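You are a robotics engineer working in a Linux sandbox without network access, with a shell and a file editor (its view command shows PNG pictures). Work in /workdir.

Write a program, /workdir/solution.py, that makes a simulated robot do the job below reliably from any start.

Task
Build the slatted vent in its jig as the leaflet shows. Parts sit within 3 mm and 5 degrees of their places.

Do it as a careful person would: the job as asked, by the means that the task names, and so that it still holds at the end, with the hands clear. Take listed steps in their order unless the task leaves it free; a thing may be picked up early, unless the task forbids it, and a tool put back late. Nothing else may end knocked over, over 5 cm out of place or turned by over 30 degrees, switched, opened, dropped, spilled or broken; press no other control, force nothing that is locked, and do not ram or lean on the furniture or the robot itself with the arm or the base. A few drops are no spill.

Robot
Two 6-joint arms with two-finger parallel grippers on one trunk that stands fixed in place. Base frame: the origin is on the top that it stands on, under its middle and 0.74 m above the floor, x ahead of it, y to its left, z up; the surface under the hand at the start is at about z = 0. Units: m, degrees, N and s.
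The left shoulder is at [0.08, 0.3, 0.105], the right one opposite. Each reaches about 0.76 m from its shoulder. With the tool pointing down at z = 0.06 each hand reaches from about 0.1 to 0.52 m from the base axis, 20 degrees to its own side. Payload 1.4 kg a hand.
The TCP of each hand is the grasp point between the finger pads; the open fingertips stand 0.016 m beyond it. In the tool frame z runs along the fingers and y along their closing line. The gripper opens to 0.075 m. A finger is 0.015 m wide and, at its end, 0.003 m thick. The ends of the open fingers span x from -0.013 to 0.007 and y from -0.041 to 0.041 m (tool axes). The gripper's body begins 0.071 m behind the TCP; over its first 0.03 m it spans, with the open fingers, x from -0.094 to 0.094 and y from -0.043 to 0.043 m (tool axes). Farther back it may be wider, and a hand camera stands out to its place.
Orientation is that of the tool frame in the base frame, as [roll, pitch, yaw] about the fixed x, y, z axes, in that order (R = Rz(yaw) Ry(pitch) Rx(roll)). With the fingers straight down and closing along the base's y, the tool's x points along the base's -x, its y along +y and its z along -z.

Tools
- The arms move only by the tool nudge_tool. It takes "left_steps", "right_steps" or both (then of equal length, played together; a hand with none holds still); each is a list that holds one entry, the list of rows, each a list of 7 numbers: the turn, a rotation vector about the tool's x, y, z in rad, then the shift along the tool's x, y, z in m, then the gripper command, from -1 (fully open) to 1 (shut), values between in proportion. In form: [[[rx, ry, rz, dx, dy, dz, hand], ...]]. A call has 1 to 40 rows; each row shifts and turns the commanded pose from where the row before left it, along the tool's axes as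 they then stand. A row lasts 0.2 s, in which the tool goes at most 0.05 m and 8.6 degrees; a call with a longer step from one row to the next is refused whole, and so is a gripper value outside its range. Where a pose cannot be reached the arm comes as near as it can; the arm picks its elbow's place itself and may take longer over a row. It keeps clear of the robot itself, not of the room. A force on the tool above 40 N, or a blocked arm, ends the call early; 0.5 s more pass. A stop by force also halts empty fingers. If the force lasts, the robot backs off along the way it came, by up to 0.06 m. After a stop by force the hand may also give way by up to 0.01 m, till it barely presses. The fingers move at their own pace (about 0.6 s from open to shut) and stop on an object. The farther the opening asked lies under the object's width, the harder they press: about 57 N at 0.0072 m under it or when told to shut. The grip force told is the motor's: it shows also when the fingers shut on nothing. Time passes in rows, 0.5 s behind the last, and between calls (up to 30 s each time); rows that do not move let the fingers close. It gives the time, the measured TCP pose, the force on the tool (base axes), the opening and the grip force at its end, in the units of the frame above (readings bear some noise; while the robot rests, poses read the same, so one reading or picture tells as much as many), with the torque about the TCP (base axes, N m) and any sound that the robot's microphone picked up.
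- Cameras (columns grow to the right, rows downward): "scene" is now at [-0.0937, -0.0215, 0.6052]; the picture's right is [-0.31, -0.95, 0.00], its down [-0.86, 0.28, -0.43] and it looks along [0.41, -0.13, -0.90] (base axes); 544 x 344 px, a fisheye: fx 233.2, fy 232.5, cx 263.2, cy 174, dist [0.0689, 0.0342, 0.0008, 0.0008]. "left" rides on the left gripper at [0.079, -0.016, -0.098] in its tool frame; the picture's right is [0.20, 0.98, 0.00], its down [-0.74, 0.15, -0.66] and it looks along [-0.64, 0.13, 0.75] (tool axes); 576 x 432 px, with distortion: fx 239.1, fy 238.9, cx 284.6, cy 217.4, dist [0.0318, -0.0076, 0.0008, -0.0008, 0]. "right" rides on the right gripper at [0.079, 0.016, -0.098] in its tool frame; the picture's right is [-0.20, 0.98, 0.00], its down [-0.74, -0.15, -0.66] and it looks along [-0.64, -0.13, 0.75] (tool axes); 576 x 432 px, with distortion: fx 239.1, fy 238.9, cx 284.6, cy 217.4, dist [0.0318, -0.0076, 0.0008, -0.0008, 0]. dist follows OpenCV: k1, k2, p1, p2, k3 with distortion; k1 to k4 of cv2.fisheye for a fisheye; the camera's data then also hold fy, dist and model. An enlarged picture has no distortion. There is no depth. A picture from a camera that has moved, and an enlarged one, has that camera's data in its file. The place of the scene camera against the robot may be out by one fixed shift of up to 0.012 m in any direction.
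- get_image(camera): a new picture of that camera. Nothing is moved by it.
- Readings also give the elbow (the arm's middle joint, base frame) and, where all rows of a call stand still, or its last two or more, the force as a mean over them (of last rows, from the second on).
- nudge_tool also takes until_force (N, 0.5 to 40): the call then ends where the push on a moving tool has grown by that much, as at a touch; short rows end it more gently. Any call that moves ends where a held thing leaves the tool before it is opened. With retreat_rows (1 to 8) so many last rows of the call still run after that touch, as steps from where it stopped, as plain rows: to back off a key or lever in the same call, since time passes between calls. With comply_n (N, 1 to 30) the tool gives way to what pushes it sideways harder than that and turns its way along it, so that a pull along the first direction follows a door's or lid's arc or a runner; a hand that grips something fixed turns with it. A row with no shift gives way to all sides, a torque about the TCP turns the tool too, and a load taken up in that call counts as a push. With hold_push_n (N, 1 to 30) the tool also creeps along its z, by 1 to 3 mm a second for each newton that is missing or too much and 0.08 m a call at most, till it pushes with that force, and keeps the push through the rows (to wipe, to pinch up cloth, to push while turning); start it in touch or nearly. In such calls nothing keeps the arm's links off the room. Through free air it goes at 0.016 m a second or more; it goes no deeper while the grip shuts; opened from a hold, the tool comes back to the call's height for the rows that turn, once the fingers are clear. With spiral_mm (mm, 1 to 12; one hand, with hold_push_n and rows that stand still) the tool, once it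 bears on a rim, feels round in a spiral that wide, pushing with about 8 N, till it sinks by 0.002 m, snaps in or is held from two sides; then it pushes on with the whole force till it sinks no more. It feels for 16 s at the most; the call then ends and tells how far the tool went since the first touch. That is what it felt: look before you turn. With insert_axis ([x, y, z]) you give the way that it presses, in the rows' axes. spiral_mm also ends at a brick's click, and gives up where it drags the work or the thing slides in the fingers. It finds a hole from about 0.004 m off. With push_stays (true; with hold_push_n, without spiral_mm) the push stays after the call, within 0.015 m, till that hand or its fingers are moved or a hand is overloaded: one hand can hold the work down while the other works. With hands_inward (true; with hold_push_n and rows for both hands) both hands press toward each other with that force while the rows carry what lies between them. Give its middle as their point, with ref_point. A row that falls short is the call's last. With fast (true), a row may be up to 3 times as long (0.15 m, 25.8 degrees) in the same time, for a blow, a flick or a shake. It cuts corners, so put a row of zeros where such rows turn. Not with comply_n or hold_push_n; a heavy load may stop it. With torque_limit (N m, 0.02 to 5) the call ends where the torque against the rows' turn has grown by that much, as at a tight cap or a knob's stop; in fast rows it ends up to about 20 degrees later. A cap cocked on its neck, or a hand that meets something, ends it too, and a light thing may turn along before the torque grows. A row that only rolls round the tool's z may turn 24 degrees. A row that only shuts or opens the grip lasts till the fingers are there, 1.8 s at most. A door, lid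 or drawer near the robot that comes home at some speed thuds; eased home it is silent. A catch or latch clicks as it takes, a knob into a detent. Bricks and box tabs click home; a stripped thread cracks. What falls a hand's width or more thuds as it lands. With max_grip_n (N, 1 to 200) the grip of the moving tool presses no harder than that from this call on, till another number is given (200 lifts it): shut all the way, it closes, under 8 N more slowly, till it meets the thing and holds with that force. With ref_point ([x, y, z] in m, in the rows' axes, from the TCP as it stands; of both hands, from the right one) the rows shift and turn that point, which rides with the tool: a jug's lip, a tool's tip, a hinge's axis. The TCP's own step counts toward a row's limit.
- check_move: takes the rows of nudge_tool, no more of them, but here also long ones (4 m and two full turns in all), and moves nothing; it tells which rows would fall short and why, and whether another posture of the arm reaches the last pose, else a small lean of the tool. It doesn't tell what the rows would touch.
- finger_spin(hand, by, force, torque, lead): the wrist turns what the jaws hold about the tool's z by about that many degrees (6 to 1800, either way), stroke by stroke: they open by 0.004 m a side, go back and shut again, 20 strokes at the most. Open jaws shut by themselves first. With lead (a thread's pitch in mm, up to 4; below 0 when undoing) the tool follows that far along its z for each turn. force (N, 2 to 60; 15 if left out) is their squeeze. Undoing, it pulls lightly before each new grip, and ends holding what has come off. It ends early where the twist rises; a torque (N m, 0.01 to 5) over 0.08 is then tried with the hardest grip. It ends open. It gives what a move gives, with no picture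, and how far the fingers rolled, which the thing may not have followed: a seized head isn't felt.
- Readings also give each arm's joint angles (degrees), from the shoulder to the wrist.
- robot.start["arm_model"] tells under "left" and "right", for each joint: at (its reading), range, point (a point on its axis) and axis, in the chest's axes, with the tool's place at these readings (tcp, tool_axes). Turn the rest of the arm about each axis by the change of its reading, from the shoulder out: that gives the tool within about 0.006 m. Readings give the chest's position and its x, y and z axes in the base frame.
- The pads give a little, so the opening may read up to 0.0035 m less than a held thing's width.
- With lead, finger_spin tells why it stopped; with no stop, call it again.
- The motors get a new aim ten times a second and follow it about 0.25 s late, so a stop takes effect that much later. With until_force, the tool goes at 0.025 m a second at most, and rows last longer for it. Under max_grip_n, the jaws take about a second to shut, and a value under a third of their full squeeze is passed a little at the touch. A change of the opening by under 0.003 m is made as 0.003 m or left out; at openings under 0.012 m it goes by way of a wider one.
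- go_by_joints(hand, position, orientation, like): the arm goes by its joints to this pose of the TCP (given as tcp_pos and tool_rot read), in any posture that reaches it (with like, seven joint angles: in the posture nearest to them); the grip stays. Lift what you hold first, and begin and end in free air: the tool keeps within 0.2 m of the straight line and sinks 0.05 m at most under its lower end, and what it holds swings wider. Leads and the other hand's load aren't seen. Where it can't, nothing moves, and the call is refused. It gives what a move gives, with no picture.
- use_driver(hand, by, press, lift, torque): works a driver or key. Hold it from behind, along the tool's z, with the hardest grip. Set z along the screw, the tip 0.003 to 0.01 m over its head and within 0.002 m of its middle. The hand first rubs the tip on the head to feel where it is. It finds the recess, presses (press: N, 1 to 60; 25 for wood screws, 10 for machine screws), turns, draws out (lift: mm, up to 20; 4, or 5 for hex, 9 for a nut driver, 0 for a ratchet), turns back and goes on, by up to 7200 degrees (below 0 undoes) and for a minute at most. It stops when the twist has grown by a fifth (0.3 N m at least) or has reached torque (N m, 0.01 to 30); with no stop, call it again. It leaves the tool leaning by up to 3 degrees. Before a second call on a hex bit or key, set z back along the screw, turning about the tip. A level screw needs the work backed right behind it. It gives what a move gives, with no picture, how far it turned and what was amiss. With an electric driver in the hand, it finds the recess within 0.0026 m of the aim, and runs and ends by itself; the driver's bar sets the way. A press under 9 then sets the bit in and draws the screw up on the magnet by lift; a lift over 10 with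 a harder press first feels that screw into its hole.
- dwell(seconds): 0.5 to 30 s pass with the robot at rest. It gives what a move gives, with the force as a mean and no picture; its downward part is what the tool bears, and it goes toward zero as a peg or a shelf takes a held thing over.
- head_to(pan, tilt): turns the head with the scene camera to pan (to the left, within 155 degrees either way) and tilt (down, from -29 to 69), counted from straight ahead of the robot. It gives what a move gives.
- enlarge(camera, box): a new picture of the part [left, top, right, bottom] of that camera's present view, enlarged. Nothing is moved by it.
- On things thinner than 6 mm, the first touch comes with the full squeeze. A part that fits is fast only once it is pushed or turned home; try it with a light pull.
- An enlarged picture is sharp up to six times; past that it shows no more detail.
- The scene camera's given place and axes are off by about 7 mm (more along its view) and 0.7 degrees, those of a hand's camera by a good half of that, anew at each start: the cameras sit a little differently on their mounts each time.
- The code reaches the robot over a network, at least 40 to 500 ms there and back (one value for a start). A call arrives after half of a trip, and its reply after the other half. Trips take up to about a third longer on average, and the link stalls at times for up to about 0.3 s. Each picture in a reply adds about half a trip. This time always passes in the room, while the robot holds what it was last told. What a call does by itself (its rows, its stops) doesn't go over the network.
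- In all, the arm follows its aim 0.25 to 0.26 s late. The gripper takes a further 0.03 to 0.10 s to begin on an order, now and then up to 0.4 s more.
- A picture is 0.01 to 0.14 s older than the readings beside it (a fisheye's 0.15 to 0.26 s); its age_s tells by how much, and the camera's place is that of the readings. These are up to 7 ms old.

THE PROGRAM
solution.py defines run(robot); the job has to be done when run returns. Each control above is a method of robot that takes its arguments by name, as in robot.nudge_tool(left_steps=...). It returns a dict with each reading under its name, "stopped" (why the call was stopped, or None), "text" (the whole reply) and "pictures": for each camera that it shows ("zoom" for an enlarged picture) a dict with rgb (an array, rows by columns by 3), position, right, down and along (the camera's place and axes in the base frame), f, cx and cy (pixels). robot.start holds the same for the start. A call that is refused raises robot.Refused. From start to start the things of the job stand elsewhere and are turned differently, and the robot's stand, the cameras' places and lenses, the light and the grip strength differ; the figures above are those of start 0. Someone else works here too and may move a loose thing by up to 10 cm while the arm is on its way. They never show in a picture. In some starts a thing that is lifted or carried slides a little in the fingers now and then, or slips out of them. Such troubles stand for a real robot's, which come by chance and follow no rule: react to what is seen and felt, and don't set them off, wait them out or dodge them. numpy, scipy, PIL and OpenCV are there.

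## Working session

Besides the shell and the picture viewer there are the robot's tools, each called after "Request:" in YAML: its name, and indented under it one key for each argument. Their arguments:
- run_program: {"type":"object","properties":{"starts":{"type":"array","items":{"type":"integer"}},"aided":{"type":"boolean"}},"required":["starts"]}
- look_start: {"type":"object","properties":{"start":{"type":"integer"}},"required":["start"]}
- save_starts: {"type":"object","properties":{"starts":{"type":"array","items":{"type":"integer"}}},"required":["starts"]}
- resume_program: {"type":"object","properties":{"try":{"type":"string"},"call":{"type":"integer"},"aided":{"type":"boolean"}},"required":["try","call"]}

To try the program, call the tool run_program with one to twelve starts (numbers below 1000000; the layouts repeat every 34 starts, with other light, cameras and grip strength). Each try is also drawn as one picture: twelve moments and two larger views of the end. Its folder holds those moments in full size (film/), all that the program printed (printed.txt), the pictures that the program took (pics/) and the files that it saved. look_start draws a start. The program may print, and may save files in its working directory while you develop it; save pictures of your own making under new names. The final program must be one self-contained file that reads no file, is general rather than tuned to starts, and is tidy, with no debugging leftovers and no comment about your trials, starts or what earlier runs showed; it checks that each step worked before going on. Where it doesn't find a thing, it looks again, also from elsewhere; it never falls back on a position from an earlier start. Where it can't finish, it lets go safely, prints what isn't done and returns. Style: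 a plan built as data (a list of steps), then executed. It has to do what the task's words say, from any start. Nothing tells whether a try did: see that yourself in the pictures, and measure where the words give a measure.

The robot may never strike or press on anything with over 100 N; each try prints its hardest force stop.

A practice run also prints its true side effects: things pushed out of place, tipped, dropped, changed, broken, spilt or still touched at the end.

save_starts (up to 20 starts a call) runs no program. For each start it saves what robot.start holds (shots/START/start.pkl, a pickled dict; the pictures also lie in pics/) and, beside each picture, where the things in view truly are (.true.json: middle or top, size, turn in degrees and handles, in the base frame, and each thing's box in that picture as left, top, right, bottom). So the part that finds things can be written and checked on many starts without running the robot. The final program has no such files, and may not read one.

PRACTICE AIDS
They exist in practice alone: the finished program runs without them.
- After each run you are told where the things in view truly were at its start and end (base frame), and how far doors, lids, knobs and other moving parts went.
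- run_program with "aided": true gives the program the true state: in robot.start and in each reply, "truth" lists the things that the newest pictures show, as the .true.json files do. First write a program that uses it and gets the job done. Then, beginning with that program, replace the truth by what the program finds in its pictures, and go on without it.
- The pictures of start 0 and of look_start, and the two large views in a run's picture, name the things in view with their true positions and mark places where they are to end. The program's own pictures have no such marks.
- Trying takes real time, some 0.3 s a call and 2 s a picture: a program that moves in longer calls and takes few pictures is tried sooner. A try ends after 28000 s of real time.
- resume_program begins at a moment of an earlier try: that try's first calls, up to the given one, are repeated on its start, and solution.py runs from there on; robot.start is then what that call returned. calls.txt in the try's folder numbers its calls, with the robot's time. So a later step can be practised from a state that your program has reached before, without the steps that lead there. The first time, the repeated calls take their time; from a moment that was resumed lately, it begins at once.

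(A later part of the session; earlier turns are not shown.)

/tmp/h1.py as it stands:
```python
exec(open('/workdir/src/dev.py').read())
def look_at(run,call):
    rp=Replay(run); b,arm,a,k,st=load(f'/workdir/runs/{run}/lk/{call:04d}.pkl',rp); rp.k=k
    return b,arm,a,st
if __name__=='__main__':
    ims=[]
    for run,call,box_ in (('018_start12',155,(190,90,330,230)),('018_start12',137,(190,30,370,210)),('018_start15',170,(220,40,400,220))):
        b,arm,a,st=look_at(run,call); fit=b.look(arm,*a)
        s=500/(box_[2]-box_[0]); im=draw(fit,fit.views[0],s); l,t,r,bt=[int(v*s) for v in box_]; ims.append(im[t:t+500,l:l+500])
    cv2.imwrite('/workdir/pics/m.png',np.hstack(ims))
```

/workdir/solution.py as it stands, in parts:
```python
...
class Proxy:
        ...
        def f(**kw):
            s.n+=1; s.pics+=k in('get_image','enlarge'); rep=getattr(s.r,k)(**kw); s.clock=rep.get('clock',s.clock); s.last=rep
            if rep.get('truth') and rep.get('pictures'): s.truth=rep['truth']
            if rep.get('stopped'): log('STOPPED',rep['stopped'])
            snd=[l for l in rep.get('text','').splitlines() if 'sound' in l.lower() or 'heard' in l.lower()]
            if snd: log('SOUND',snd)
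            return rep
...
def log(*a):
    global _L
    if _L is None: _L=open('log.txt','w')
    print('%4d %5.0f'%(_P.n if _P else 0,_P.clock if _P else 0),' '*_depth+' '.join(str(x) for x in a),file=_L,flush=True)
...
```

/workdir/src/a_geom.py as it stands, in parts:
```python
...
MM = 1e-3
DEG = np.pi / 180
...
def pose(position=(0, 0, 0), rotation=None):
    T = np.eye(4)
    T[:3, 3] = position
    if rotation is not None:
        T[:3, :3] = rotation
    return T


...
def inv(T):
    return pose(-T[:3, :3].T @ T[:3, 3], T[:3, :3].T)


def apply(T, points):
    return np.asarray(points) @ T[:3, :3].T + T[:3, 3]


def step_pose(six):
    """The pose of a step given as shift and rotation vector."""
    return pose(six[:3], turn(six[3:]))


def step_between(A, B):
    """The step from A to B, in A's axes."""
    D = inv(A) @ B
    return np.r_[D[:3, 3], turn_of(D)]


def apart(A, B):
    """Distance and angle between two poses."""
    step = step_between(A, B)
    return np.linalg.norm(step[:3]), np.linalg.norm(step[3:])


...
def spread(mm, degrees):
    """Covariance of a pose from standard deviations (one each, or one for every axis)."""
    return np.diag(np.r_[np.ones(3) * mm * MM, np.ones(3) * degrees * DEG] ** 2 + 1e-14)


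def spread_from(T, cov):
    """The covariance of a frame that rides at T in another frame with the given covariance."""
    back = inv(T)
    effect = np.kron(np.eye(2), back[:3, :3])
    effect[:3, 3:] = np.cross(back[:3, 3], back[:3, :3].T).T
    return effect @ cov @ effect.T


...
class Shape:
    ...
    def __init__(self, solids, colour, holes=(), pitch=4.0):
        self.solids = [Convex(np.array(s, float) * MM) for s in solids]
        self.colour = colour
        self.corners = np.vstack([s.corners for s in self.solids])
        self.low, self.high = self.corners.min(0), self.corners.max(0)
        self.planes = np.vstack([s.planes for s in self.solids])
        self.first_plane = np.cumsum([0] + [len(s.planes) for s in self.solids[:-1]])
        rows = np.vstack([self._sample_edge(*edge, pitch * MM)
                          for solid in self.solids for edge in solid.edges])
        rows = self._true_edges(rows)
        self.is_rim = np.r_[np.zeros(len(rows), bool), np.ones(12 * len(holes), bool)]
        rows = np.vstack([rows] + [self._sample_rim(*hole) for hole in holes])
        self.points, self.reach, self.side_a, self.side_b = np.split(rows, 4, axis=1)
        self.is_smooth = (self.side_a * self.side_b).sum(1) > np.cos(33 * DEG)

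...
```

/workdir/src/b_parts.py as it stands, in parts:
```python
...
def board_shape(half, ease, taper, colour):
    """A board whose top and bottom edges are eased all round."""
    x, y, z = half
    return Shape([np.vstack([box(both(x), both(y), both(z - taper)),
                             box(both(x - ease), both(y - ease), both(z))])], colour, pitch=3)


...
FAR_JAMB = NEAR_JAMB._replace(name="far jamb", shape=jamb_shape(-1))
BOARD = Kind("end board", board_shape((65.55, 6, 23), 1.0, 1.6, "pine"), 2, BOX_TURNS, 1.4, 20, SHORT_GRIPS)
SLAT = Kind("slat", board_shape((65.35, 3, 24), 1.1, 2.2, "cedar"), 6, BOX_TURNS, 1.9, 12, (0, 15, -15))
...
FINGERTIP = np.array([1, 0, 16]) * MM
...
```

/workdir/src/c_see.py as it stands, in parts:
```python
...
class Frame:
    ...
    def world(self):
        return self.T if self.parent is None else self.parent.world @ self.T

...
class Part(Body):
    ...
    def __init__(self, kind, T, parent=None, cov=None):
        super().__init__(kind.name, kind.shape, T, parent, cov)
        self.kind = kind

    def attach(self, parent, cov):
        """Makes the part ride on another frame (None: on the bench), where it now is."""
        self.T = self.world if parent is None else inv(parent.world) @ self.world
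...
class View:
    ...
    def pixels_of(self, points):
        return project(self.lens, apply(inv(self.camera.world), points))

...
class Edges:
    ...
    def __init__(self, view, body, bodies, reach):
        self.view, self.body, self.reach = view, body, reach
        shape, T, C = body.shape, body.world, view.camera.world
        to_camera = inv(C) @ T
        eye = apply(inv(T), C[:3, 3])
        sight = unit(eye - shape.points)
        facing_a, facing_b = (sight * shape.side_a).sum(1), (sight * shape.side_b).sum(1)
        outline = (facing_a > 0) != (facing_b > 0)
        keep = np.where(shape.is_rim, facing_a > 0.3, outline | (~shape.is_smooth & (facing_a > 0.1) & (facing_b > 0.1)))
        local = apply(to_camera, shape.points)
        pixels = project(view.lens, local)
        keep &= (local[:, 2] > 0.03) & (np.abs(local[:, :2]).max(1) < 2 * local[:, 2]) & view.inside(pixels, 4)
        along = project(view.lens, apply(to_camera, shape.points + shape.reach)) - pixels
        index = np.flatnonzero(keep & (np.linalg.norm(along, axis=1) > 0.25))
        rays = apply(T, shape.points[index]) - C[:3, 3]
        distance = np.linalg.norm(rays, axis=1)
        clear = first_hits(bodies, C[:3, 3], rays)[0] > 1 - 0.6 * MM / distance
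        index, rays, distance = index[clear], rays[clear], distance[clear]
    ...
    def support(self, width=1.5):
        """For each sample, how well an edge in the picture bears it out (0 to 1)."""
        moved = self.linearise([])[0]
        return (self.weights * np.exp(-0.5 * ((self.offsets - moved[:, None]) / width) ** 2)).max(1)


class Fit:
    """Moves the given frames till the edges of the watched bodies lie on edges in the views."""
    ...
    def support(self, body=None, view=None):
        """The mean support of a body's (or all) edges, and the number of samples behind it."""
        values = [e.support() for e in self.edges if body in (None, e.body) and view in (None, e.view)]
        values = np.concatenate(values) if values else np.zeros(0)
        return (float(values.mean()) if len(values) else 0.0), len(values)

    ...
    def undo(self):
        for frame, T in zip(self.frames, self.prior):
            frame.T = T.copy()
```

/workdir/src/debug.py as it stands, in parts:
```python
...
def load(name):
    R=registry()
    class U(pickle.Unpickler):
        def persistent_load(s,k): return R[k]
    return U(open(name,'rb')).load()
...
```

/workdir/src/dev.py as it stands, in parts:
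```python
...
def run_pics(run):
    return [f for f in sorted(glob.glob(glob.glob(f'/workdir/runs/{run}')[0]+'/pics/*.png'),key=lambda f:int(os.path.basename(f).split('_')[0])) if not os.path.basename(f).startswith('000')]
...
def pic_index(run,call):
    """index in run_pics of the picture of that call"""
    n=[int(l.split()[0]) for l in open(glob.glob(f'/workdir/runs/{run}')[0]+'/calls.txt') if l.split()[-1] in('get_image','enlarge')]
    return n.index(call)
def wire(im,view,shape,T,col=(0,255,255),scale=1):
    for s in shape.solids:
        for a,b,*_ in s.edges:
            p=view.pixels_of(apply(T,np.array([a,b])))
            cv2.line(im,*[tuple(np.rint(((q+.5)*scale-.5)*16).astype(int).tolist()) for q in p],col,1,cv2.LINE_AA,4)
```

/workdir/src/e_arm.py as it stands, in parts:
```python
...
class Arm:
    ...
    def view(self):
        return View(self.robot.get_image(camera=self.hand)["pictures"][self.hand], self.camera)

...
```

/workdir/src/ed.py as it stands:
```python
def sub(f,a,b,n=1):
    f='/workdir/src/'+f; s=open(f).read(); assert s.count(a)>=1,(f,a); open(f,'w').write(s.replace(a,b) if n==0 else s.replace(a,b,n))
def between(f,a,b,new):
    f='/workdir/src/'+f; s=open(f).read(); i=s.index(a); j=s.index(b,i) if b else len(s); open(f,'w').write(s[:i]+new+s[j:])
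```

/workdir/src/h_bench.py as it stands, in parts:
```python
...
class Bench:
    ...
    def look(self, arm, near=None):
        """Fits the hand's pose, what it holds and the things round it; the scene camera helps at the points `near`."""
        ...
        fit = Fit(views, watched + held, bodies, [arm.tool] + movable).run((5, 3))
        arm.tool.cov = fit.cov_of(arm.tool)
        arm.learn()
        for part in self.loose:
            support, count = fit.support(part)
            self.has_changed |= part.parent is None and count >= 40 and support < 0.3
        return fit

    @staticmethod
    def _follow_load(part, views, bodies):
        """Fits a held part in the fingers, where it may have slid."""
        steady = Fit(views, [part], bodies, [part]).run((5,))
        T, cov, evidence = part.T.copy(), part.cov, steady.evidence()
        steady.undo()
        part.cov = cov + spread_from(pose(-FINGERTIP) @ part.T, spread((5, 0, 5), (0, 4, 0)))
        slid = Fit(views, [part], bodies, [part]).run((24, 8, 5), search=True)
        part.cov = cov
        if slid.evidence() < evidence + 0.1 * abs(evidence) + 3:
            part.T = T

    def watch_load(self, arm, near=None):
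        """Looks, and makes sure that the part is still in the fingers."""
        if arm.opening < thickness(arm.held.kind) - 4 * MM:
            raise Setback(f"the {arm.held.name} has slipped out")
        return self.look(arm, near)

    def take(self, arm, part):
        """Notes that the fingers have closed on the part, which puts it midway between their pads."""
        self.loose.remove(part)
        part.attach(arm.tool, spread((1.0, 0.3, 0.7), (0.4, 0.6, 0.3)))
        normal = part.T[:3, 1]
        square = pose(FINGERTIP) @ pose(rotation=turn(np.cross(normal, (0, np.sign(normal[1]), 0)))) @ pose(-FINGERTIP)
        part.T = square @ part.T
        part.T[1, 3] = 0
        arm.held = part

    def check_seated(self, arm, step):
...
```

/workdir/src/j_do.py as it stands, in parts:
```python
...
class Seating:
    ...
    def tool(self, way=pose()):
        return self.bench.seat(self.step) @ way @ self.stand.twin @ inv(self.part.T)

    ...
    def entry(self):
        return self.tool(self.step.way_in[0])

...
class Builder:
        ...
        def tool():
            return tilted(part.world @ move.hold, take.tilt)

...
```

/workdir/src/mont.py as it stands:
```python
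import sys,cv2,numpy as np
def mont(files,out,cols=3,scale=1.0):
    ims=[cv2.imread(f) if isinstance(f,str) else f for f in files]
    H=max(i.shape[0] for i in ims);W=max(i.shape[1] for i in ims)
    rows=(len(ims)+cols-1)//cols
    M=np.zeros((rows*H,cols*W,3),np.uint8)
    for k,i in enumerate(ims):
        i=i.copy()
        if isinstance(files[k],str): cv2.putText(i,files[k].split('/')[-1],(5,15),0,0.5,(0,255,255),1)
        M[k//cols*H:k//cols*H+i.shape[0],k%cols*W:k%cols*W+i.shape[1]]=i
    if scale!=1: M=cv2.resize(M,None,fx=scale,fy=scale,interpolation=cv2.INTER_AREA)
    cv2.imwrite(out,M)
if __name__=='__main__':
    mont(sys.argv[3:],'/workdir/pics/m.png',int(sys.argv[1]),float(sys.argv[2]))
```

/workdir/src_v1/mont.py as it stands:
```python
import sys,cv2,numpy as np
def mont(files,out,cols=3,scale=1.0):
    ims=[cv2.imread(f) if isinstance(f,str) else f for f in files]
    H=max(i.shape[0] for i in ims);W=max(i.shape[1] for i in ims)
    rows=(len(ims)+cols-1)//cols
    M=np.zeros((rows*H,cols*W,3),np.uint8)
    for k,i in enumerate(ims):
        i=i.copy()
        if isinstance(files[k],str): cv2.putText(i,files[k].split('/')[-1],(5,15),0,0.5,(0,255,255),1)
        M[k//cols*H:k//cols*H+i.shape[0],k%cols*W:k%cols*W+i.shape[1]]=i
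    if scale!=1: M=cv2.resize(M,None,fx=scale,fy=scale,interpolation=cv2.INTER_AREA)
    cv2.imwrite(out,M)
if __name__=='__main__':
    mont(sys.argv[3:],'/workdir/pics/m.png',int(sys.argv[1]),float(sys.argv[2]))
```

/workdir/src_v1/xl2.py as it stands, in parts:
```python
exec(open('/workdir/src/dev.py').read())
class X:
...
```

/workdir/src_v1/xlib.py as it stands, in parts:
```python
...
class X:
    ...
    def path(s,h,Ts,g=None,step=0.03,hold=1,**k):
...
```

View /workdir/pics/m.png

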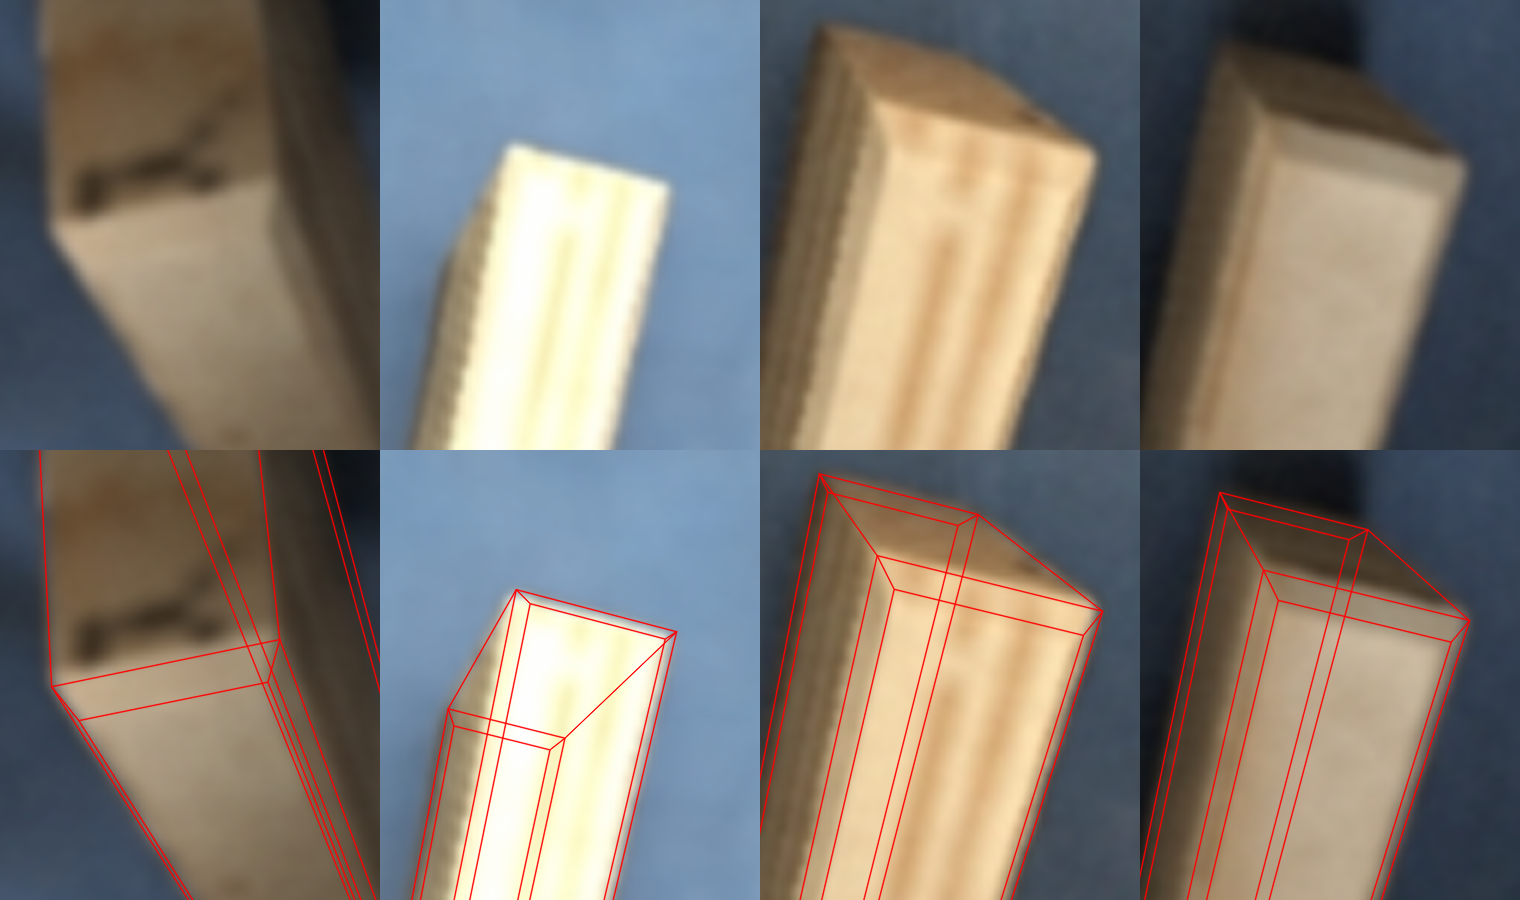

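```bash
cd /workdir && python3 - <<'EOF'
exec(open('/workdir/src/ed.py').read())
sub('/workdir/src/c_see.py','''        keep = np.where(shape.is_rim, facing_a > 0.3, outline | (~shape.is_smooth & (facing_a > 0.1) & (facing_b > 0.1)))
''','''        evenly_lit = np.minimum(shape.side_a @ T[2, :3], shape.side_b @ T[2, :3]) > 0.5
        crease = ~shape.is_smooth & ~evenly_lit & (facing_a > 0.1) & (facing_b > 0.1)
        keep = np.where(shape.is_rim, facing_a > 0.3, outline | crease)
''')
EOF
cat src/ed.py; cat > /tmp/h6.py <<'EOF'
exec(open('/tmp/h1.py').read().split("if __name__")[0])
import re
from scipy.optimize import minimize
which=sys.argv[1]; kind={'b':BOARD,'s':SLAT}[which]
cases=[]
for run in sorted(glob.glob('/workdir/runs/018_*')):
    txt=open(run+'/log.txt').read(); run=os.path.basename(run)
    for seg in txt.split('PICK '+kind.name)[1:3]:
        Ls=[l for l in seg.split('opening 0.0')[0].splitlines() if ' look ' in l]
        for L in (Ls[1],Ls[-1]):
            b,arm,a,st=look_at(run,int(L.split()[0])); fit=b.look(arm,*a)
            body=min([p for p in b.loose if p.kind is kind],key=lambda p:apart(p.world,arm.tool.T)[0])
            cases.append((fit.views,body,fit.bodies))
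print(len(cases))
def score(p):
    sh=board_shape(p[:3],p[3],p[4],kind.shape.colour); tot=0;n=0
    for views,body,bodies in cases:
        body.shape=sh; f=Fit(views,[body],bodies,[body]).run((4,)); v=np.concatenate([e.support(0.8) for e in f.edges]); f.undo(); tot+=v.mean()
    return tot/len(cases)
p=np.array([65.55,6,23,1.2,1.2] if which=='b' else [65.35,3,24,1.2,1.2])
for it in range(2):
  for k,ds in ((4,(-.4,-.2,0,.2,.4,.8)),(3,(-.4,-.2,0,.2,.4)),(1,(-.2,-.1,0,.1)),(0,(-.4,-.2,0,.2,.4)),(2,(-.4,-.2,0,.2))):
    sc=[score(p+np.eye(5)[k]*d) for d in ds]; print(k,p[k]+np.array(ds),np.round(np.array(sc)*1000),flush=True); p[k]+=ds[int(np.argmax(sc))]
print(p)
EOF
export OMP_NUM_THREADS=1 OPENBLAS_NUM_THREADS=1; (python3 /tmp/h6.py b > /tmp/b.txt & python3 /tmp/h6.py s > /tmp/s.txt; wait); cat /tmp/b.txt /tmp/s.txt
```

```text
def sub(f,a,b,n=1):
    f='/workdir/src/'+f; s=open(f).read(); assert s.count(a)>=1,(f,a); open(f,'w').write(s.replace(a,b) if n==0 else s.replace(a,b,n))
def between(f,a,b,new):
    f='/workdir/src/'+f; s=open(f).read(); i=s.index(a); j=s.index(b,i) if b else len(s); open(f,'w').write(s[:i]+new+s[j:])
42
4 [0.8 1.  1.2 1.4 1.6 2. ] [492. 497. 506. 511. 518. 537.]
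3 [0.8 1.  1.2 1.4 1.6] [579. 567. 537. 498. 472.]
1 [5.8 5.9 6.  6.1] [551. 572. 579. 575.]
0 [65.15 65.35 65.55 65.75 65.95] [579. 581. 579. 577. 572.]
2 [22.6 22.8 23.  23.2] [574. 580. 581. 580.]
4 [1.6 1.8 2.  2.2 2.4 2.8] [577. 580. 581. 580. 576. 563.]
3 [0.4 0.6 0.8 1.  1.2] [560. 567. 581. 567. 538.]
1 [5.8 5.9 6.  6.1] [551. 573. 581. 577.]
0 [64.95 65.15 65.35 65.55 65.75] [577. 579. 581. 579. 577.]
2 [22.6 22.8 23.  23.2] [574. 580. 581. 580.]
[65.35  6.   23.    0.8   2.  ]
36Traceback (most recent call last):
  File "<stdin>", line 2, in <module>
  File "<string>", line 2, in sub
FileNotFoundError: [Errno 2] No such file or directory: '/workdir/src//workdir/src/c_see.py'
Traceback (most recent call last):
  File "/tmp/h6.py", line 23, in <module>
    sc=[score(p+np.eye(5)[k]*d) for d in ds]; print(k,p[k]+np.array(ds),np.round(np.array(sc)*1000),flush=True); p[k]+=ds[int(np.argmax(sc))]
        ~~~~~^^^^^^^^^^^^^^^^^^
  File "/tmp/h6.py", line 18, in score
    body.shape=sh; f=Fit(views,[body],bodies,[body]).run((4,)); v=np.concatenate([e.support(0.8) for e in f.edges]); f.undo(); tot+=v.mean()
                                                                  ~~~~~~~~~~~~~~^^^^^^^^^^^^^^^^^^^^^^^^^^^^^^^^^^^
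ValueError: need at least one array to concatenate
```

```bash
cd /workdir && python3 - <<'EOF'
exec(open('/workdir/src/ed.py').read())
sub('c_see.py','''        keep = np.where(shape.is_rim, facing_a > 0.3, outline | (~shape.is_smooth & (facing_a > 0.1) & (facing_b > 0.1)))
''','''        evenly_lit = np.minimum(shape.side_a @ T[2, :3], shape.side_b @ T[2, :3]) > 0.4
        crease = ~shape.is_smooth & ~evenly_lit & (facing_a > 0.1) & (facing_b > 0.1)
        keep = np.where(shape.is_rim, facing_a > 0.3, outline | crease)
''')
sub('a_geom.py','np.cos(33 * DEG)','np.cos(24 * DEG)')
EOF
sed -i 's/^            cases.append/            if fit.support(body)[1]>30: cases.append/; s/(-.4,-.2,0,.2,.4,.8)/(-.4,-.2,0,.2,.4,.6)/' /tmp/h6.py
export OMP_NUM_THREADS=1 OPENBLAS_NUM_THREADS=1; (python3 /tmp/h6.py b > /tmp/b.txt & python3 /tmp/h6.py s > /tmp/s.txt; wait); cat /tmp/b.txt /tmp/s.txt
```

```text
42
4 [0.8 1.  1.2 1.4 1.6 1.8] [686. 693. 700. 704. 707. 704.]
3 [0.8 1.  1.2 1.4 1.6] [702. 705. 707. 705. 703.]
1 [5.8 5.9 6.  6.1] [673. 698. 707. 698.]
0 [65.15 65.35 65.55 65.75 65.95] [698. 704. 707. 706. 702.]
2 [22.6 22.8 23.  23.2] [693. 702. 707. 705.]
4 [1.2 1.4 1.6 1.8 2.  2.2] [700. 704. 707. 704. 698. 691.]
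3 [0.8 1.  1.2 1.4 1.6] [702. 705. 707. 705. 703.]
1 [5.8 5.9 6.  6.1] [673. 698. 707. 698.]
0 [65.15 65.35 65.55 65.75 65.95] [698. 704. 707. 706. 702.]
2 [22.6 22.8 23.  23.2] [693. 702. 707. 705.]
[65.55  6.   23.    1.2   1.6 ]
30
4 [0.8 1.  1.2 1.4 1.6 1.8] [553. 560. 561. 561. 564. 566.]
3 [0.8 1.  1.2 1.4 1.6] [595. 561. 566. 571. 570.]
1 [2.8 2.9 3.  3.1] [595. 596. 595. 588.]
0 [64.95 65.15 65.35 65.55 65.75] [608. 604. 596. 585. 574.]
2 [23.6 23.8 24.  24.2] [616. 612. 608. 604.]
4 [1.4 1.6 1.8 2.  2.2 2.4] [560. 562. 616. 523. 524. 526.]
3 [0.4 0.6 0.8 1.  1.2] [476. 524. 616. 563. 560.]
1 [2.7 2.8 2.9 3. ] [607. 613. 616. 615.]
0 [64.55 64.75 64.95 65.15 65.35] [603. 612. 616. 614. 609.]
2 [23.2 23.4 23.6 23.8] [614. 616. 616. 612.]
[64.95  2.9  23.4   0.8   1.8 ]
```

```bash
cd /workdir && sed -i 's/board_shape((65.55, 6, 23), 1.0, 1.6/board_shape((65.55, 6, 23), 1.2, 1.6/' src/b_parts.py && cat > /tmp/h5.py <<'EOF'
exec(open('/tmp/h1.py').read().split("if __name__")[0])
ims=[]
for run,stp,where in (('018_start1','slat 3','opening 0.0'),('018_start13','slat 4','opening 0.0'),('018_start8','slat 2','lower 1'),('018_start13','slat 4','lower 1')):
    seg=open(f'/workdir/runs/{run}/log.txt').read().split('STEP '+stp)[1]
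    if where[0]=='l': seg=seg.split('ENTER')[1]; where='lower'
    L=[l for l in seg.split(where)[0].splitlines() if ' look ' in l][-1]; call=int(L.split()[0])-(where[0]=='l')
    b,arm,a,st=look_at(run,call); fit=b.look(arm,*a); view=fit.views[0]
    body=arm.held or min([p for p in b.loose if p.kind is SLAT],key=lambda p:apart(p.world,arm.tool.T)[0])
    eye=apply(inv(body.world),view.camera.world[:3,3]); print(eye*1e3)
    c=view.pixels_of(apply(body.world,np.array([[np.sign(eye[0])*0.06,0,0.02]])))[0]
    s=6; im=cv2.resize(np.clip(view.rgb,0,255).astype(np.uint8)[:,:,::-1],None,fx=s,fy=s,interpolation=cv2.INTER_CUBIC); im2=im.copy(); wire(im2,view,body.shape,body.world,scale=s,col=(0,255,255))
    l,t=int(c[0]*s-190),max(0,int(c[1]*s-200)); ims.append(np.vstack([im[t:t+400,l:l+380],im2[t:t+400,l:l+380]]))
cv2.imwrite('/workdir/pics/m.png',np.hstack(ims))
EOF
python3 /tmp/h5.py
```

```text
[-76.27  17.22 121.1 ]
[-80.11  18.99 125.04]
[-78.01  14.11 127.84]
[-79.81  18.08 124.95]
```

View /workdir/pics/m.png

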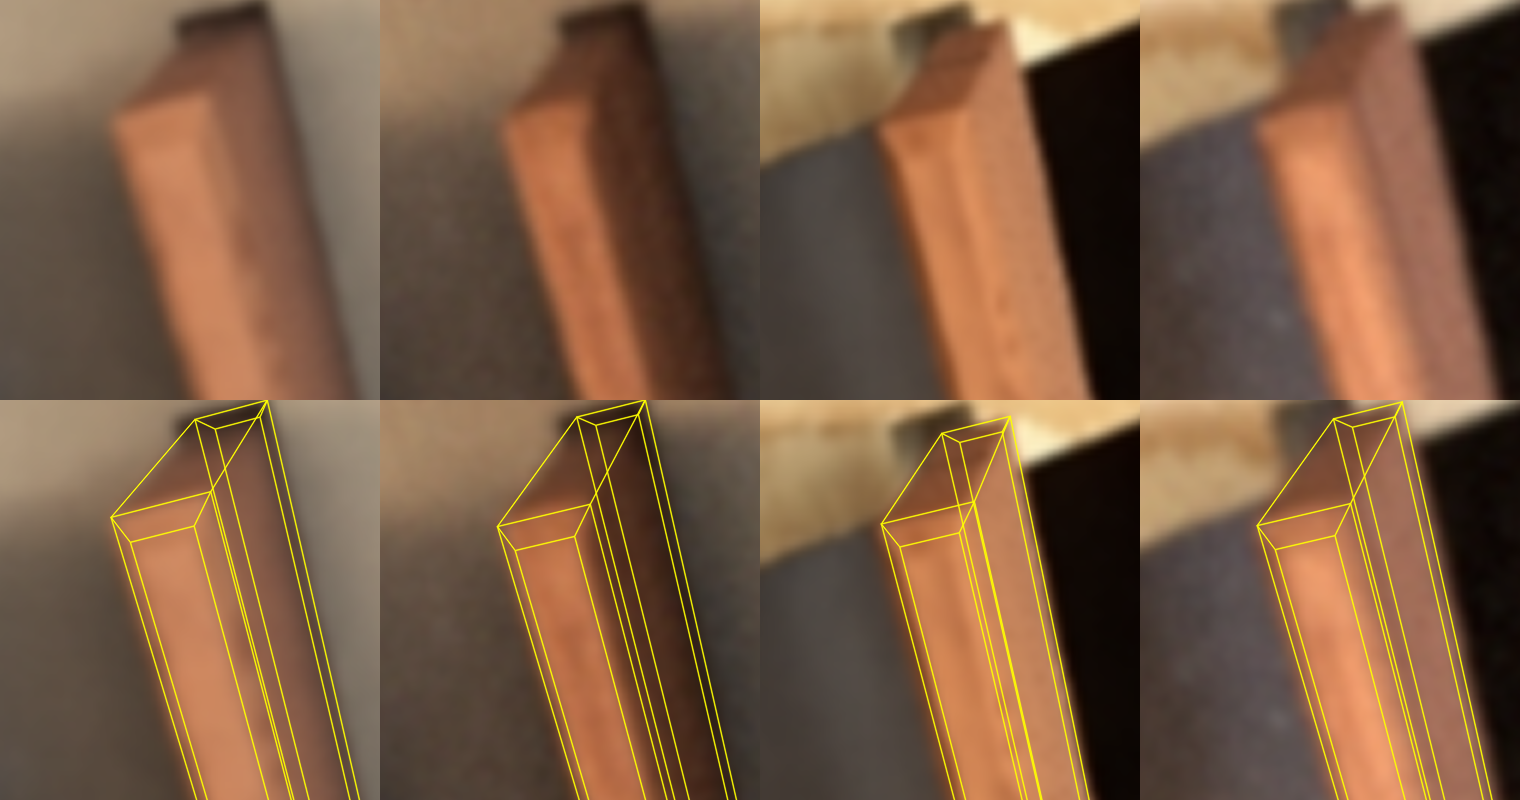

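```bash
cd /workdir && cat > /tmp/mv.py <<'EOF'
import json,glob,sys,numpy as np,os
for run in sorted(glob.glob('/workdir/runs/%s_*'%sys.argv[1])):
    seen={}; out=[]
    for f in sorted(glob.glob(run+'/lk/*.json')):
        T=json.load(open(f)); call=int(f[-9:-5])
        for t in T:
            if 'centre' not in t: continue
            c=np.array(t['centre']); nm=t['name']
            if not any(k in nm for k in ('jamb','board','facing','slat','dowel')) or 'rack' in nm or 'block' in nm: continue
            if t['foot_top_z'][0]>0.0015 or t['tilt']>1: continue
            L=seen.setdefault(nm,[])
            for e in L:
                if np.linalg.norm(e[0]-c)<0.006: e[2]=call; break
            else: L.append([c,call,call,t['yaw']])
    for nm,L in seen.items():
        if len(L)>(1 if 'jamb' in nm else 2): out.append(nm+': '+' '.join('%s y%d @%d-%d'%((e[0][:2]*1e3).round(),e[3],e[1],e[2]) for e in L))
    print(os.path.basename(run),' | '.join(out))
EOF
python3 /tmp/mv.py 018; ./lg2 018_start6 "STEP near jamb" 24; grep -n "nudge" runs/018_start6/calls.txt | sed -n 18,30p
```

```text
018_start0 
018_start1 
018_start10 long facing: [391. 285.] y4 @25-674 [302. 415.] y166 @25-612 [228. 439.] y167 @614-632
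018_start12 
018_start13 
018_start14 
018_start15 
018_start16 
018_start4 
018_start6 
018_start7 
018_start8 
23 ==== STEP near jamb real 72s
23 PICK near jamb right at [338. 136. 23.] cost 2.3 lean -30 off 0 tilt 0 open 38 short 0 
24 go r 
25 r part 0.55/208 [-133.3 -282.4 -91.8|-3.07 11.82 -14.61] est-true [0.3 1.4 0. ] y-177.0 t0
26 go r 
27 r part 0.56/296 [-232.4 -72.1 -24.1|-7.23 11.41 -66.16] est-true [0. 1. 0.] y-177.0 t0
28 go r 
29 r part 0.86/142 [1.4 11.2 -69.7|5.65 -3.33 -0.82] est-true [-0.2 1.1 0. ] y-177.0 t0
30 go r 
31 r part 0.76/135 [5.3 8.2 -39.4|4.00 -1.87 -0.36] est-true [-0.1 0.8 0. ] y-177.0 t0
33 r part 0.75/135 [3.8 6.5 -39.3|3.50 -2.03 -0.06] est-true [-0. 0.7 0. ] y-177.0 t0
34 lower 39.1 mm, short -0.7  F[-2. -3. 0.]
35 r part 0.62/100 [-0.7 -1.4 2.8|-0.75 0.36 -0.17] est-true [-0.2 0.4 0. ] y-177.0 t0
36 opening 0.0 -> 17.6 F[-2. -1. 3.]
37 r held 0.68/77 [-0.2 0.0 2.9|0.26 0.14 0.15] est-true [-0.5 0.6 0.4] y-177.0 t1
38 follow  F[1. 4. -1.]
39 r held 0.66/74 [-0.1 -0.0 2.9|0.24 0.07 0.14] est-true [-0.3 0.6 1. ] y-177.0 t5
39 INSERT
40 STOPPED stopped in row 11 (right hand): the held thing left the tool; the commanded pose is now the measured one
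40 SETBACK the right arm was stopped (stopped in row 11 (right hand): the held thing left the tool; the commanded pose is now the measured one)
40 RECOVER
41 opening 12.0 -> 11.9 F[0. -1. -0.]
42 go r 
38:38 88.4 s nudge_tool
40:40 92.3 s nudge_tool
41:41 93.7 s nudge_tool
42:42 102.4 s nudge_tool
43:43 110.1 s nudge_tool
```

```bash
cd /workdir && python3 - <<'EOF'
exec(open('/workdir/src/ed.py').read())
between('h_bench.py','    @staticmethod\n    def _follow_load','    def watch_load','''    @staticmethod
    def _follow_load(part, views, bodies):
        """Puts a held part where it was gripped or last slid to, unless the views clearly show a new slide."""
        def evidence_at(T):
            part.T = T
            return Fit(views, [part], bodies, [part]).run((5,)).evidence()

        evidence, grip = max(((evidence_at(T), T) for T in part.grips), key=lambda entry: entry[0])
        cov, sideways = part.cov, min(5, part.shape.high[0] / MM / 2)
        part.T, part.cov = grip, cov + spread_from(pose(-FINGERTIP) @ grip, spread((sideways, 0, 5), (0, 4, 0)))
        slid = Fit(views, [part], bodies, [part]).run((24, 8, 5), search=True)
        if slid.support()[0] > 0.38 and slid.evidence() > evidence + 0.1 * abs(evidence) + 3:
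            grip = step_pose(step_between(pose(), part.T @ inv(grip)) * (1, 0, 1, 0, 1, 0)) @ grip
            part.grips[1:] = [grip]
        part.T, part.cov = grip, cov

''')
sub('h_bench.py','''        part.T[1, 3] = 0
        arm.held = part
''','''        part.T[1, 3] = 0
        part.grips, arm.held = [part.T], part
''')
sub('c_see.py','''        self.kind = kind

''','''        self.kind = kind
        self.grips = []

''')
EOF
cat > /tmp/seq.py <<'EOF'
import os; os.environ['OMP_NUM_THREADS']='1'; os.environ['OPENBLAS_NUM_THREADS']='1'
exec(open('/tmp/h1.py').read().split("if __name__")[0])
cv2.setNumThreads(1)
import re
def seqs(run):
    out=[];cur=None;step=None
    for l in open(f'/workdir/runs/{run}/log.txt'):
        if 'STEP' in l: step=l.split('STEP ')[1].split(' real')[0]
        if 'PICK' in l: cur=[]; out.append((run,step,cur))
        if ' look ' in l and ' held ' in l:
            c=int(l.split()[0]); c=c if os.path.exists(f'/workdir/runs/{run}/lk/{c:04d}.pkl') else c-1
            cur.append((c,int(l.split()[0]),l))
    return [s for s in out if s[2]]
def do(s):
    run,step,calls=s; grips=None; rows=[]
    for c,cj,l in calls[:22]:
        b,arm,a,st=look_at(run,c); p=arm.held
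        if grips is None: grips=[p.T.copy()]
        p.grips=grips; before=grips[-1]
        fit=b.look(arm,*a)
        y0=min((.05,0,-.05,-.1),key=lambda y:abs(y-b.jig.T[1,3])); W=pose((.312,y0,0))@inv(b.jig.T)@p.world
        ts=[t for t in json.load(open(f'/workdir/runs/{run}/lk/{cj:04d}.json')) if p.name==t['name'] and 'centre' in t]
        if not ts: continue
        t=min(ts,key=lambda t:np.linalg.norm(t['centre']-W[:3,3])); d=W[:3,3]-t['centre']
        if np.linalg.norm(d)>0.03: continue
        m=re.search(r'est-true \[([^]]*)\]',l); old=np.array(m.group(1).split(),float) if m else np.zeros(3)
        tilt=np.degrees(np.arccos(min(1,abs(W[2,2]))))
        rows.append((c,*d*1e3,*old,tilt-t['tilt'],fit.support(p)[0],grips[-1] is not before,*step_between(grips[0],p.T)))
    return run,step,np.array(rows,float)
if __name__=='__main__':
    from multiprocessing import Pool
    S=[s for r in sorted(glob.glob('/workdir/runs/%s'%sys.argv[1])) for s in seqs(os.path.basename(r)) if re.search(sys.argv[2],s[1])]
    R=Pool(2).map(do,S,1); pickle.dump(R,open('/tmp/seq.pkl','wb'))
    by={}
    for run,step,r in R:
        if not len(r): continue
        k=[w for w in ('jamb','board','slat','dowel','long','short') if w in step][0]; by.setdefault(k,[]).append(r)
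        e=np.abs(r[:,1:4]).max(1)
        if (e[2:]>2.3).any() or r[:,9].any():
            i=np.argmax(e*(np.arange(len(e))>1)); print(run[4:],step,'worst@%d'%r[i,0],r[i,1:4].round(1),'old',r[i,4:7],'tilt %.1f'%r[i,7],'slides',[(int(x[0]),(x[[10,12]]*1e3).round(1).tolist(),round(x[14]/DEG,1)) for x in r if x[9]][:4])
    for k,rs in by.items():
        r=np.vstack([x[2:] for x in rs]); print(k,len(r),'mean',r[:,1:4].mean(0),'sd',r[:,1:4].std(0),'old sd',r[:,4:7].std(0),'tilt rms %.2f'%np.sqrt((r[:,7]**2).mean()),'sup %.2f'%r[:,8].mean())
EOF
time python3 /tmp/seq.py '018*' . 2>&1 | sed 's/np.float64//g'
```

```text
start10 near left dowel worst@435 [-2.6 -0.  -0.7] old [-2.9  0.  -1. ] tilt 0.3 slides []
start10 near long facing worst@636 [ 0.5 -2.5 -1. ] old [ 0.5 -1.9 -0.8] tilt -0.1 slides []
start10 far long facing worst@678 [ 0.1 -4.3  0.2] old [ 0.3 -4.3  0.6] tilt 0.0 slides []
start13 left short facing worst@813 [ 0.8 -0.7 -2.9] old [ 0.4  0.2 -3.1] tilt -1.3 slides []
start13 right short facing worst@876 [ 0.8 -0.4  0.3] old [ 0.8 -0.3  0.2] tilt -0.5 slides [(871, [-0.3, 0.3], (3.6)), (880, [-0.4, 0.4], (6.0)), (889, [-0.6, 0.7], (9.6)), (903, [-0.6, 0.9], (12.2))]
start15 near jamb worst@50 [-0.4 -0.1  1. ] old [-0.5 -0.1  1.1] tilt 0.8 slides [(50, [-0.2, -5.6], (1.4))]
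start15 left end board worst@118 [-1.  -0.1 -0.2] old [-0.9 -0.1 -0. ] tilt 0.6 slides [(107, [0.1, -9.7], (-1.2))]
start15 right end board worst@208 [-1.3  0.3  5.7] old [-2.   0.7 12.6] tilt -0.4 slides []
start4 far long facing worst@634 [-0.5 -4.9 -0.8] old [-0.  -4.4 -0.2] tilt -0.8 slides []
start4 left short facing worst@741 [1.1 0.3 0. ] old [1.2 0.6 0.4] tilt -0.0 slides [(706, [-0.2, 0.5], (3.0)), (709, [-0.2, 0.7], (5.5)), (714, [-0.3, 0.8], (7.5)), (718, [-0.3, 1.0], (10.4))]
start8 left short facing worst@704 [-0.1  0.  -2. ] old [-0.4  0.7 -2.3] tilt -0.0 slides [(737, [0.4, -0.3], (-2.8))]
jamb 164 mean [-0.03 -0.21  0.37] sd [0.32 0.35 0.39] old sd [0.34 0.37 0.44] tilt rms 0.45 sup 0.59
board 177 mean [-0.22  0.06  0.19] sd [0.58 0.42 1.14] old sd [0.9 0.5 1.9] tilt rms 0.39 sup 0.50
dowel 125 mean [-0.14  0.09 -0.15] sd [0.66 0.4  0.72] old sd [2.44 2.25 1.31] tilt rms 0.70 sup 0.46
long 56 mean [ 0.07 -0.44  0.06] sd [0.36 0.93 0.45] old sd [0.38 0.88 0.42] tilt rms 0.40 sup 0.70
short 100 mean [ 0.22 -0.   -0.49] sd [0.41 0.47 0.74] old sd [0.42 0.58 0.88] tilt rms 0.48 sup 0.71
real	8m1.292s
user	15m24.649s
sys	0m2.450s
```

```bash
cd /workdir && python3 - <<'EOF'
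import pickle,numpy as np
np.set_printoptions(precision=1,suppress=True,linewidth=200)
for run,step,r in pickle.load(open('/tmp/seq.pkl','rb')):
    if (run[4:],step) in (('start4','far long facing'),('start10','far long facing'),('start10','near left dowel')):
        print(run,step); print(np.c_[r[:,:7],r[:,8]*100,r[:,10:13]*1e3])
EOF
./lg2 018_start4 "STEP left short facing" 64 | tail -42
```

```text
018_start10 near left dowel
[[402.    1.3  -0.7   0.   -0.3   0.6   0.1  34.8  -0.7  -0.   -0.1]
 [404.    0.2   0.2   0.2  -0.4   0.5  -0.4  70.2   0.3   0.1  -0.1]
 [406.    0.   -0.7  -1.5  -0.5  -0.5  -1.5  59.3   0.6   0.    0.1]
 [409.   -0.9   0.3  -1.5  -1.7   0.5  -1.5  31.8   0.4  -0.    0.1]
 [412.   -0.3   0.1  -0.7  -1.    0.3  -0.8  37.1   0.7  -0.    0.1]
 [415.   -0.6  -0.2  -1.1  -0.9  -0.   -1.2  43.4   0.9   0.1   0.1]
 [418.   -0.7   0.3  -0.7  -1.1   0.5  -0.8  43.8   0.9   0.    0.1]
 [421.   -0.9  -0.5  -1.   -1.3  -0.3  -1.2  43.9   0.8   0.    0.1]
 [424.   -1.   -0.2  -1.2  -1.7  -0.   -1.3  32.2   0.6   0.    0.1]
 [427.   -1.4   0.3  -1.   -2.    0.5  -1.   38.1   0.6   0.2  -0.1]
 [431.   -1.9  -0.3  -0.8  -2.4  -0.3  -1.   40.8   0.8   0.1   0. ]
 [435.   -2.6  -0.   -0.7  -2.9   0.   -1.   42.7   1.    0.1   0.1]
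 [440.   -1.9   0.1  -0.4  -2.5   0.1  -0.6  28.1   0.7   0.    0.1]
 [443.   -1.3  -0.2  -0.9  -1.8  -0.2  -1.3  39.7   1.    0.    0.2]
 [446.   -1.5   0.1  -1.3  -2.    0.2  -1.6  37.6   1.   -0.    0.2]
 [449.   -0.1  -0.4  -1.1  -2.    0.1  -0.8  38.8  -0.3   0.3  -0.3]
 [452.   -0.7   0.4  -1.2  -1.6   0.6  -1.4  33.7   0.6  -0.    0.1]
 [455.   -1.8   0.1  -0.7  -2.3   0.3  -1.1  41.    1.    0.    0.2]
 [458.   -0.8  -0.1  -1.5  -2.5   0.3  -1.3  44.4  -0.4   0.2  -0.3]
 [461.   -0.4   0.1  -1.2  -2.6   0.4  -1.   38.2  -0.7   0.   -0.2]]
018_start10 far long facing
[[674.    1.6   0.7   0.    1.8   0.7   0.   73.    0.2  -0.1   0. ]
 [676.    3.2   1.6   0.5   3.5   1.6   0.6  53.4  -0.    0.1  -0. ]
 [678.    0.1  -4.3   0.2   0.3  -4.3   0.6  67.9   0.2  -0.2   0.3]
 [681.    0.1   0.1   0.5   0.    0.4   0.5  69.2  -2.3  -0.3   0.1]
 [684.    0.4  -0.5   0.1   0.3  -0.2   0.2  69.2  -2.7  -0.2   0.2]
 [687.    0.6  -0.7   0.2   0.5  -0.4   0.2  70.1  -2.8  -0.2   0.2]
 [690.    0.6  -0.3  -0.4   0.4  -0.   -0.3  69.3  -2.8  -0.2   0.2]
 [693.    0.3  -0.4   0.5   0.1  -0.1   0.5  70.2  -2.9  -0.2   0.2]
 [696.    0.7  -0.5  -0.4   0.6  -0.2  -0.3  69.4  -2.8  -0.2   0.3]
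 [699.   -0.3  -0.3  -0.1  -0.5   0.    0.1  66.4  -2.8  -0.2   0.2]
 [702.    0.3  -0.7   0.1   0.1  -0.4   0.2  67.   -2.7  -0.1   0.3]]
018_start4 far long facing
[[630.    3.   -0.2   0.5   3.1  -0.3   0.6  80.2   0.2  -0.1   0.3]
 [632.    2.9  -0.    0.1   3.2  -0.1   0.1  38.2  -0.    0.1  -0.1]
 [634.   -0.5  -4.9  -0.8  -0.   -4.4  -0.2  58.2  -0.2  -0.   -0.2]
 [637.    0.3  -0.4   0.2   0.3  -0.2   0.2  65.3  -3.1  -0.   -0.1]
 [640.    0.4  -0.1  -0.3   0.4   0.2  -0.3  64.5  -3.   -0.   -0.1]
 [643.   -0.3  -0.2  -0.2  -0.4   0.1  -0.1  63.6  -3.   -0.   -0.1]
 [646.   -0.1  -0.1   0.1  -0.1   0.2   0.1  63.8  -3.   -0.   -0.1]
 [649.    0.4  -0.7  -0.    0.4  -0.4   0.   61.7  -2.9  -0.1  -0.1]
 [652.   -0.6  -0.5   0.3  -0.6  -0.2   0.2  63.   -3.   -0.1  -0.1]]
674 r held 0.88/67 [-0.1 0.1 1.7|-0.04 0.23 -0.10] est-true [-0.3 -1.2 0. ] y2.0 t0
675 follow  F[-1. -0. -0.]
676 r held 0.88/67 [-0.2 0.1 1.9|-0.09 0.28 -0.14] est-true [-0.8 -0.3 -0.3] y2.0 t1
676 INSERT
677 go r 
678 r held 0.79/54 [-0.2 0.1 1.7|-0.02 0.22 -0.00] seat [-9.3 0.1 43.2|-1.13 0.03 0.55] est-true [0.2 0.5 0.2] y-90.0 t2
678 ENTER
679 go r 
682 r held 0.78/106 [-0.1 0.1 1.7|0.06 0.30 0.01] seat [-0.8 3.9 13.8|2.16 -0.98 -0.02] est-true [-0.3 0.4 -0.2] y-90.0 t2
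685 r held 0.78/106 [-0.1 0.1 1.8|0.14 0.32 -0.04] seat [0.5 1.1 13.7|1.76 -1.06 -0.23] est-true [0. 0.5 -0.3] y-90.0 t2
688 r held 0.79/106 [-0.1 0.1 1.8|0.06 0.31 -0.00] seat [2.1 1.6 13.8|1.94 -1.23 0.06] est-true [0.6 -0. -0.2] y-90.0 t2
691 r held 0.77/106 [-0.2 0.1 1.8|0.02 0.34 0.02] seat [-1.3 0.7 13.7|1.44 -0.71 0.14] est-true [0.2 0.1 -0.3] y-90.0 t1
694 r held 0.77/106 [-0.1 0.0 1.7|0.20 0.23 0.04] seat [1.1 0.2 13.5|1.61 -1.10 -0.12] est-true [0.6 0.6 -0.5] y-90.0 t2
697 r held 0.72/106 [-0.2 0.0 1.8|0.28 0.33 -0.04] seat [-0.7 -0.3 13.5|1.47 -0.92 -0.04] est-true [-0.2 0.2 -0.5] y-90.0 t1
698 lower 10.4 mm, short 4.6  F[-3. -4. 1.]
700 r held 0.73/108 [-0.2 0.1 1.9|0.02 0.32 -0.07] seat [-0.8 -0.7 8.6|0.57 -0.54 -0.05] est-true [-0.3 -0.2 -0.4] y-90.0 t1
701 wiggle 0.7 F[-1. 0. 3.]
702 lower 2.0 mm, short 0.8  F[-2. -3. 1.]
704 r held 0.71/109 [-0.2 0.1 1.9|-0.02 0.23 -0.03] seat [0.4 -0.1 6.9|0.36 -0.66 -0.03] est-true [-0.1 0.4 -0.1] y-90.0 t1
704 PUSH_HOME
705 follow  F[0. 0. 5.]
707 SLID [-0.2 -0.0 0.5|0.00 3.57 0.18]
707 r held 0.71/105 [-0.4 0.1 2.1|-0.06 3.39 0.27] seat [0.7 0.1 3.6|0.52 2.42 0.23] est-true [0.2 0.5 0.6] y-90.0 t2
708 follow  F[-0. -0. 5.]
710 SLID [-0.0 -0.1 0.3|-0.06 2.60 -0.05]
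710 r held 0.67/108 [-0.4 -0.1 2.2|-0.18 5.81 0.27] seat [0.6 -0.3 3.7|0.78 2.31 -0.10] est-true [0.1 0.1 -0.3] y-90.0 t2
712 follow  F[-2. -2. 0.]
713 follow  F[-0. -1. 6.]
715 SLID [-0.2 0.0 0.2|-0.07 2.16 -0.01]
715 r held 0.65/109 [-0.5 -0.1 2.3|-0.29 7.80 0.34] seat [0.7 -0.4 3.7|0.73 2.34 0.05] est-true [0.2 0.1 -0.3] y-90.0 t3
716 follow  F[1. -1. 5.]
717 wiggle 0.7 F[-1. -1. 5.]
719 SLID [-0.1 0.0 0.3|-0.09 2.95 0.11]
719 r held 0.66/109 [-0.5 -0.0 2.6|-0.38 10.73 0.53] seat [0.5 -0.3 3.5|0.56 2.41 0.14] est-true [-0.1 0.1 -0.5] y-90.0 t3
721 follow  F[0. 2. 2.]
722 follow  F[-0. -2. 6.]
724 SLID [-0.1 -0.1 0.4|-0.04 2.61 -0.08]
724 r held 0.65/111 [-0.5 -0.1 2.9|-0.47 13.26 0.47] seat [1.1 -0.3 3.9|0.68 2.12 0.15] est-true [0.6 0.1 -0.1] y-90.0 t3
725 follow  F[2. 2. 10.]
726 wiggle 0.7 F[1. 2. 8.]
728 SLID [-0.2 0.1 0.2|-0.00 3.36 -0.07]
728 r held 0.62/112 [-0.7 -0.1 3.0|-0.44 16.56 0.43] seat [1.1 -0.1 3.5|0.64 2.42 0.10] est-true [0.6 0.2 -0.5] y-90.0 t3
```

```bash
cd /workdir && cat > /tmp/v.py <<'EOF'
# v.py out-size run call view x0 y0 x1 y1 ...
exec(open('/workdir/src/dev.py').read())
def crop(run,call,box_,W=500):
    f=run_pics(run)[pic_index(run,call)]; im=cv2.imread(f)
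    if box_: im=im[box_[1]:box_[3],box_[0]:box_[2]]
    s=W/max(im.shape[:2]); im=cv2.resize(im,None,fx=s,fy=s,interpolation=cv2.INTER_CUBIC); out=np.zeros((W,W,3),np.uint8); out[:im.shape[0],:im.shape[1]]=im
    cv2.putText(out,str(call),(4,14),0,0.5,(0,255,255),1); return out
if __name__=='__main__':
    run=sys.argv[1]; ims=[]
    for a in sys.argv[2:]:
        v=[int(x) for x in a.split(',')]; ims.append(crop(run,v[0],v[1:]))
    while len(ims)%3 and len(ims)>3: ims.append(ims[0]*0)
    cv2.imwrite('/workdir/pics/m.png',np.vstack([np.hstack(ims[i:i+3]) for i in range(0,len(ims),3)]))
EOF
python3 /tmp/v.py 018_start4 709 710 724; python3 - <<'EOF'
import json
for c in (657,658,704,710,724):
    try: print(c,[(t['name'][:5],t['centre'],t['yaw'],t['tilt']) for t in json.load(open('/workdir/runs/018_start4/lk/%04d.json'%c)) if ('facing' in t['name'] or 'jamb' in t['name']) and t['centre'][2]>0.02])
    except Exception as e: pass
EOF
```

```text
658 [('near ', [0.243, -0.1, 0.035], -90.0, 0), ('long ', [0.382, -0.101, 0.064], -90.0, 0), ('far j', [0.381, -0.1, 0.035], -90.0, 0), ('long ', [0.242, -0.099, 0.064], -90.0, 0)]
704 [('near ', [0.242, -0.1, 0.035], -90.0, 0), ('long ', [0.381, -0.101, 0.064], -90.0, 0), ('short', [0.312, 0.036, 0.071], -90.0, 1), ('far j', [0.381, -0.1, 0.035], -90.0, 0), ('long ', [0.241, -0.099, 0.064], -90.0, 1)]
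710 [('near ', [0.243, -0.1, 0.035], -90.0, 0), ('long ', [0.381, -0.101, 0.064], -90.0, 0), ('short', [0.312, 0.036, 0.068], -90.0, 2), ('far j', [0.381, -0.1, 0.035], -90.0, 0), ('long ', [0.242, -0.099, 0.064], -90.0, 2)]
724 [('near ', [0.243, -0.1, 0.035], -90.0, 0), ('long ', [0.381, -0.101, 0.064], -90.0, 0), ('short', [0.312, 0.036, 0.068], -90.0, 3), ('far j', [0.381, -0.1, 0.035], -90.0, 0), ('long ', [0.242, -0.099, 0.064], -90.0, 2)]
```

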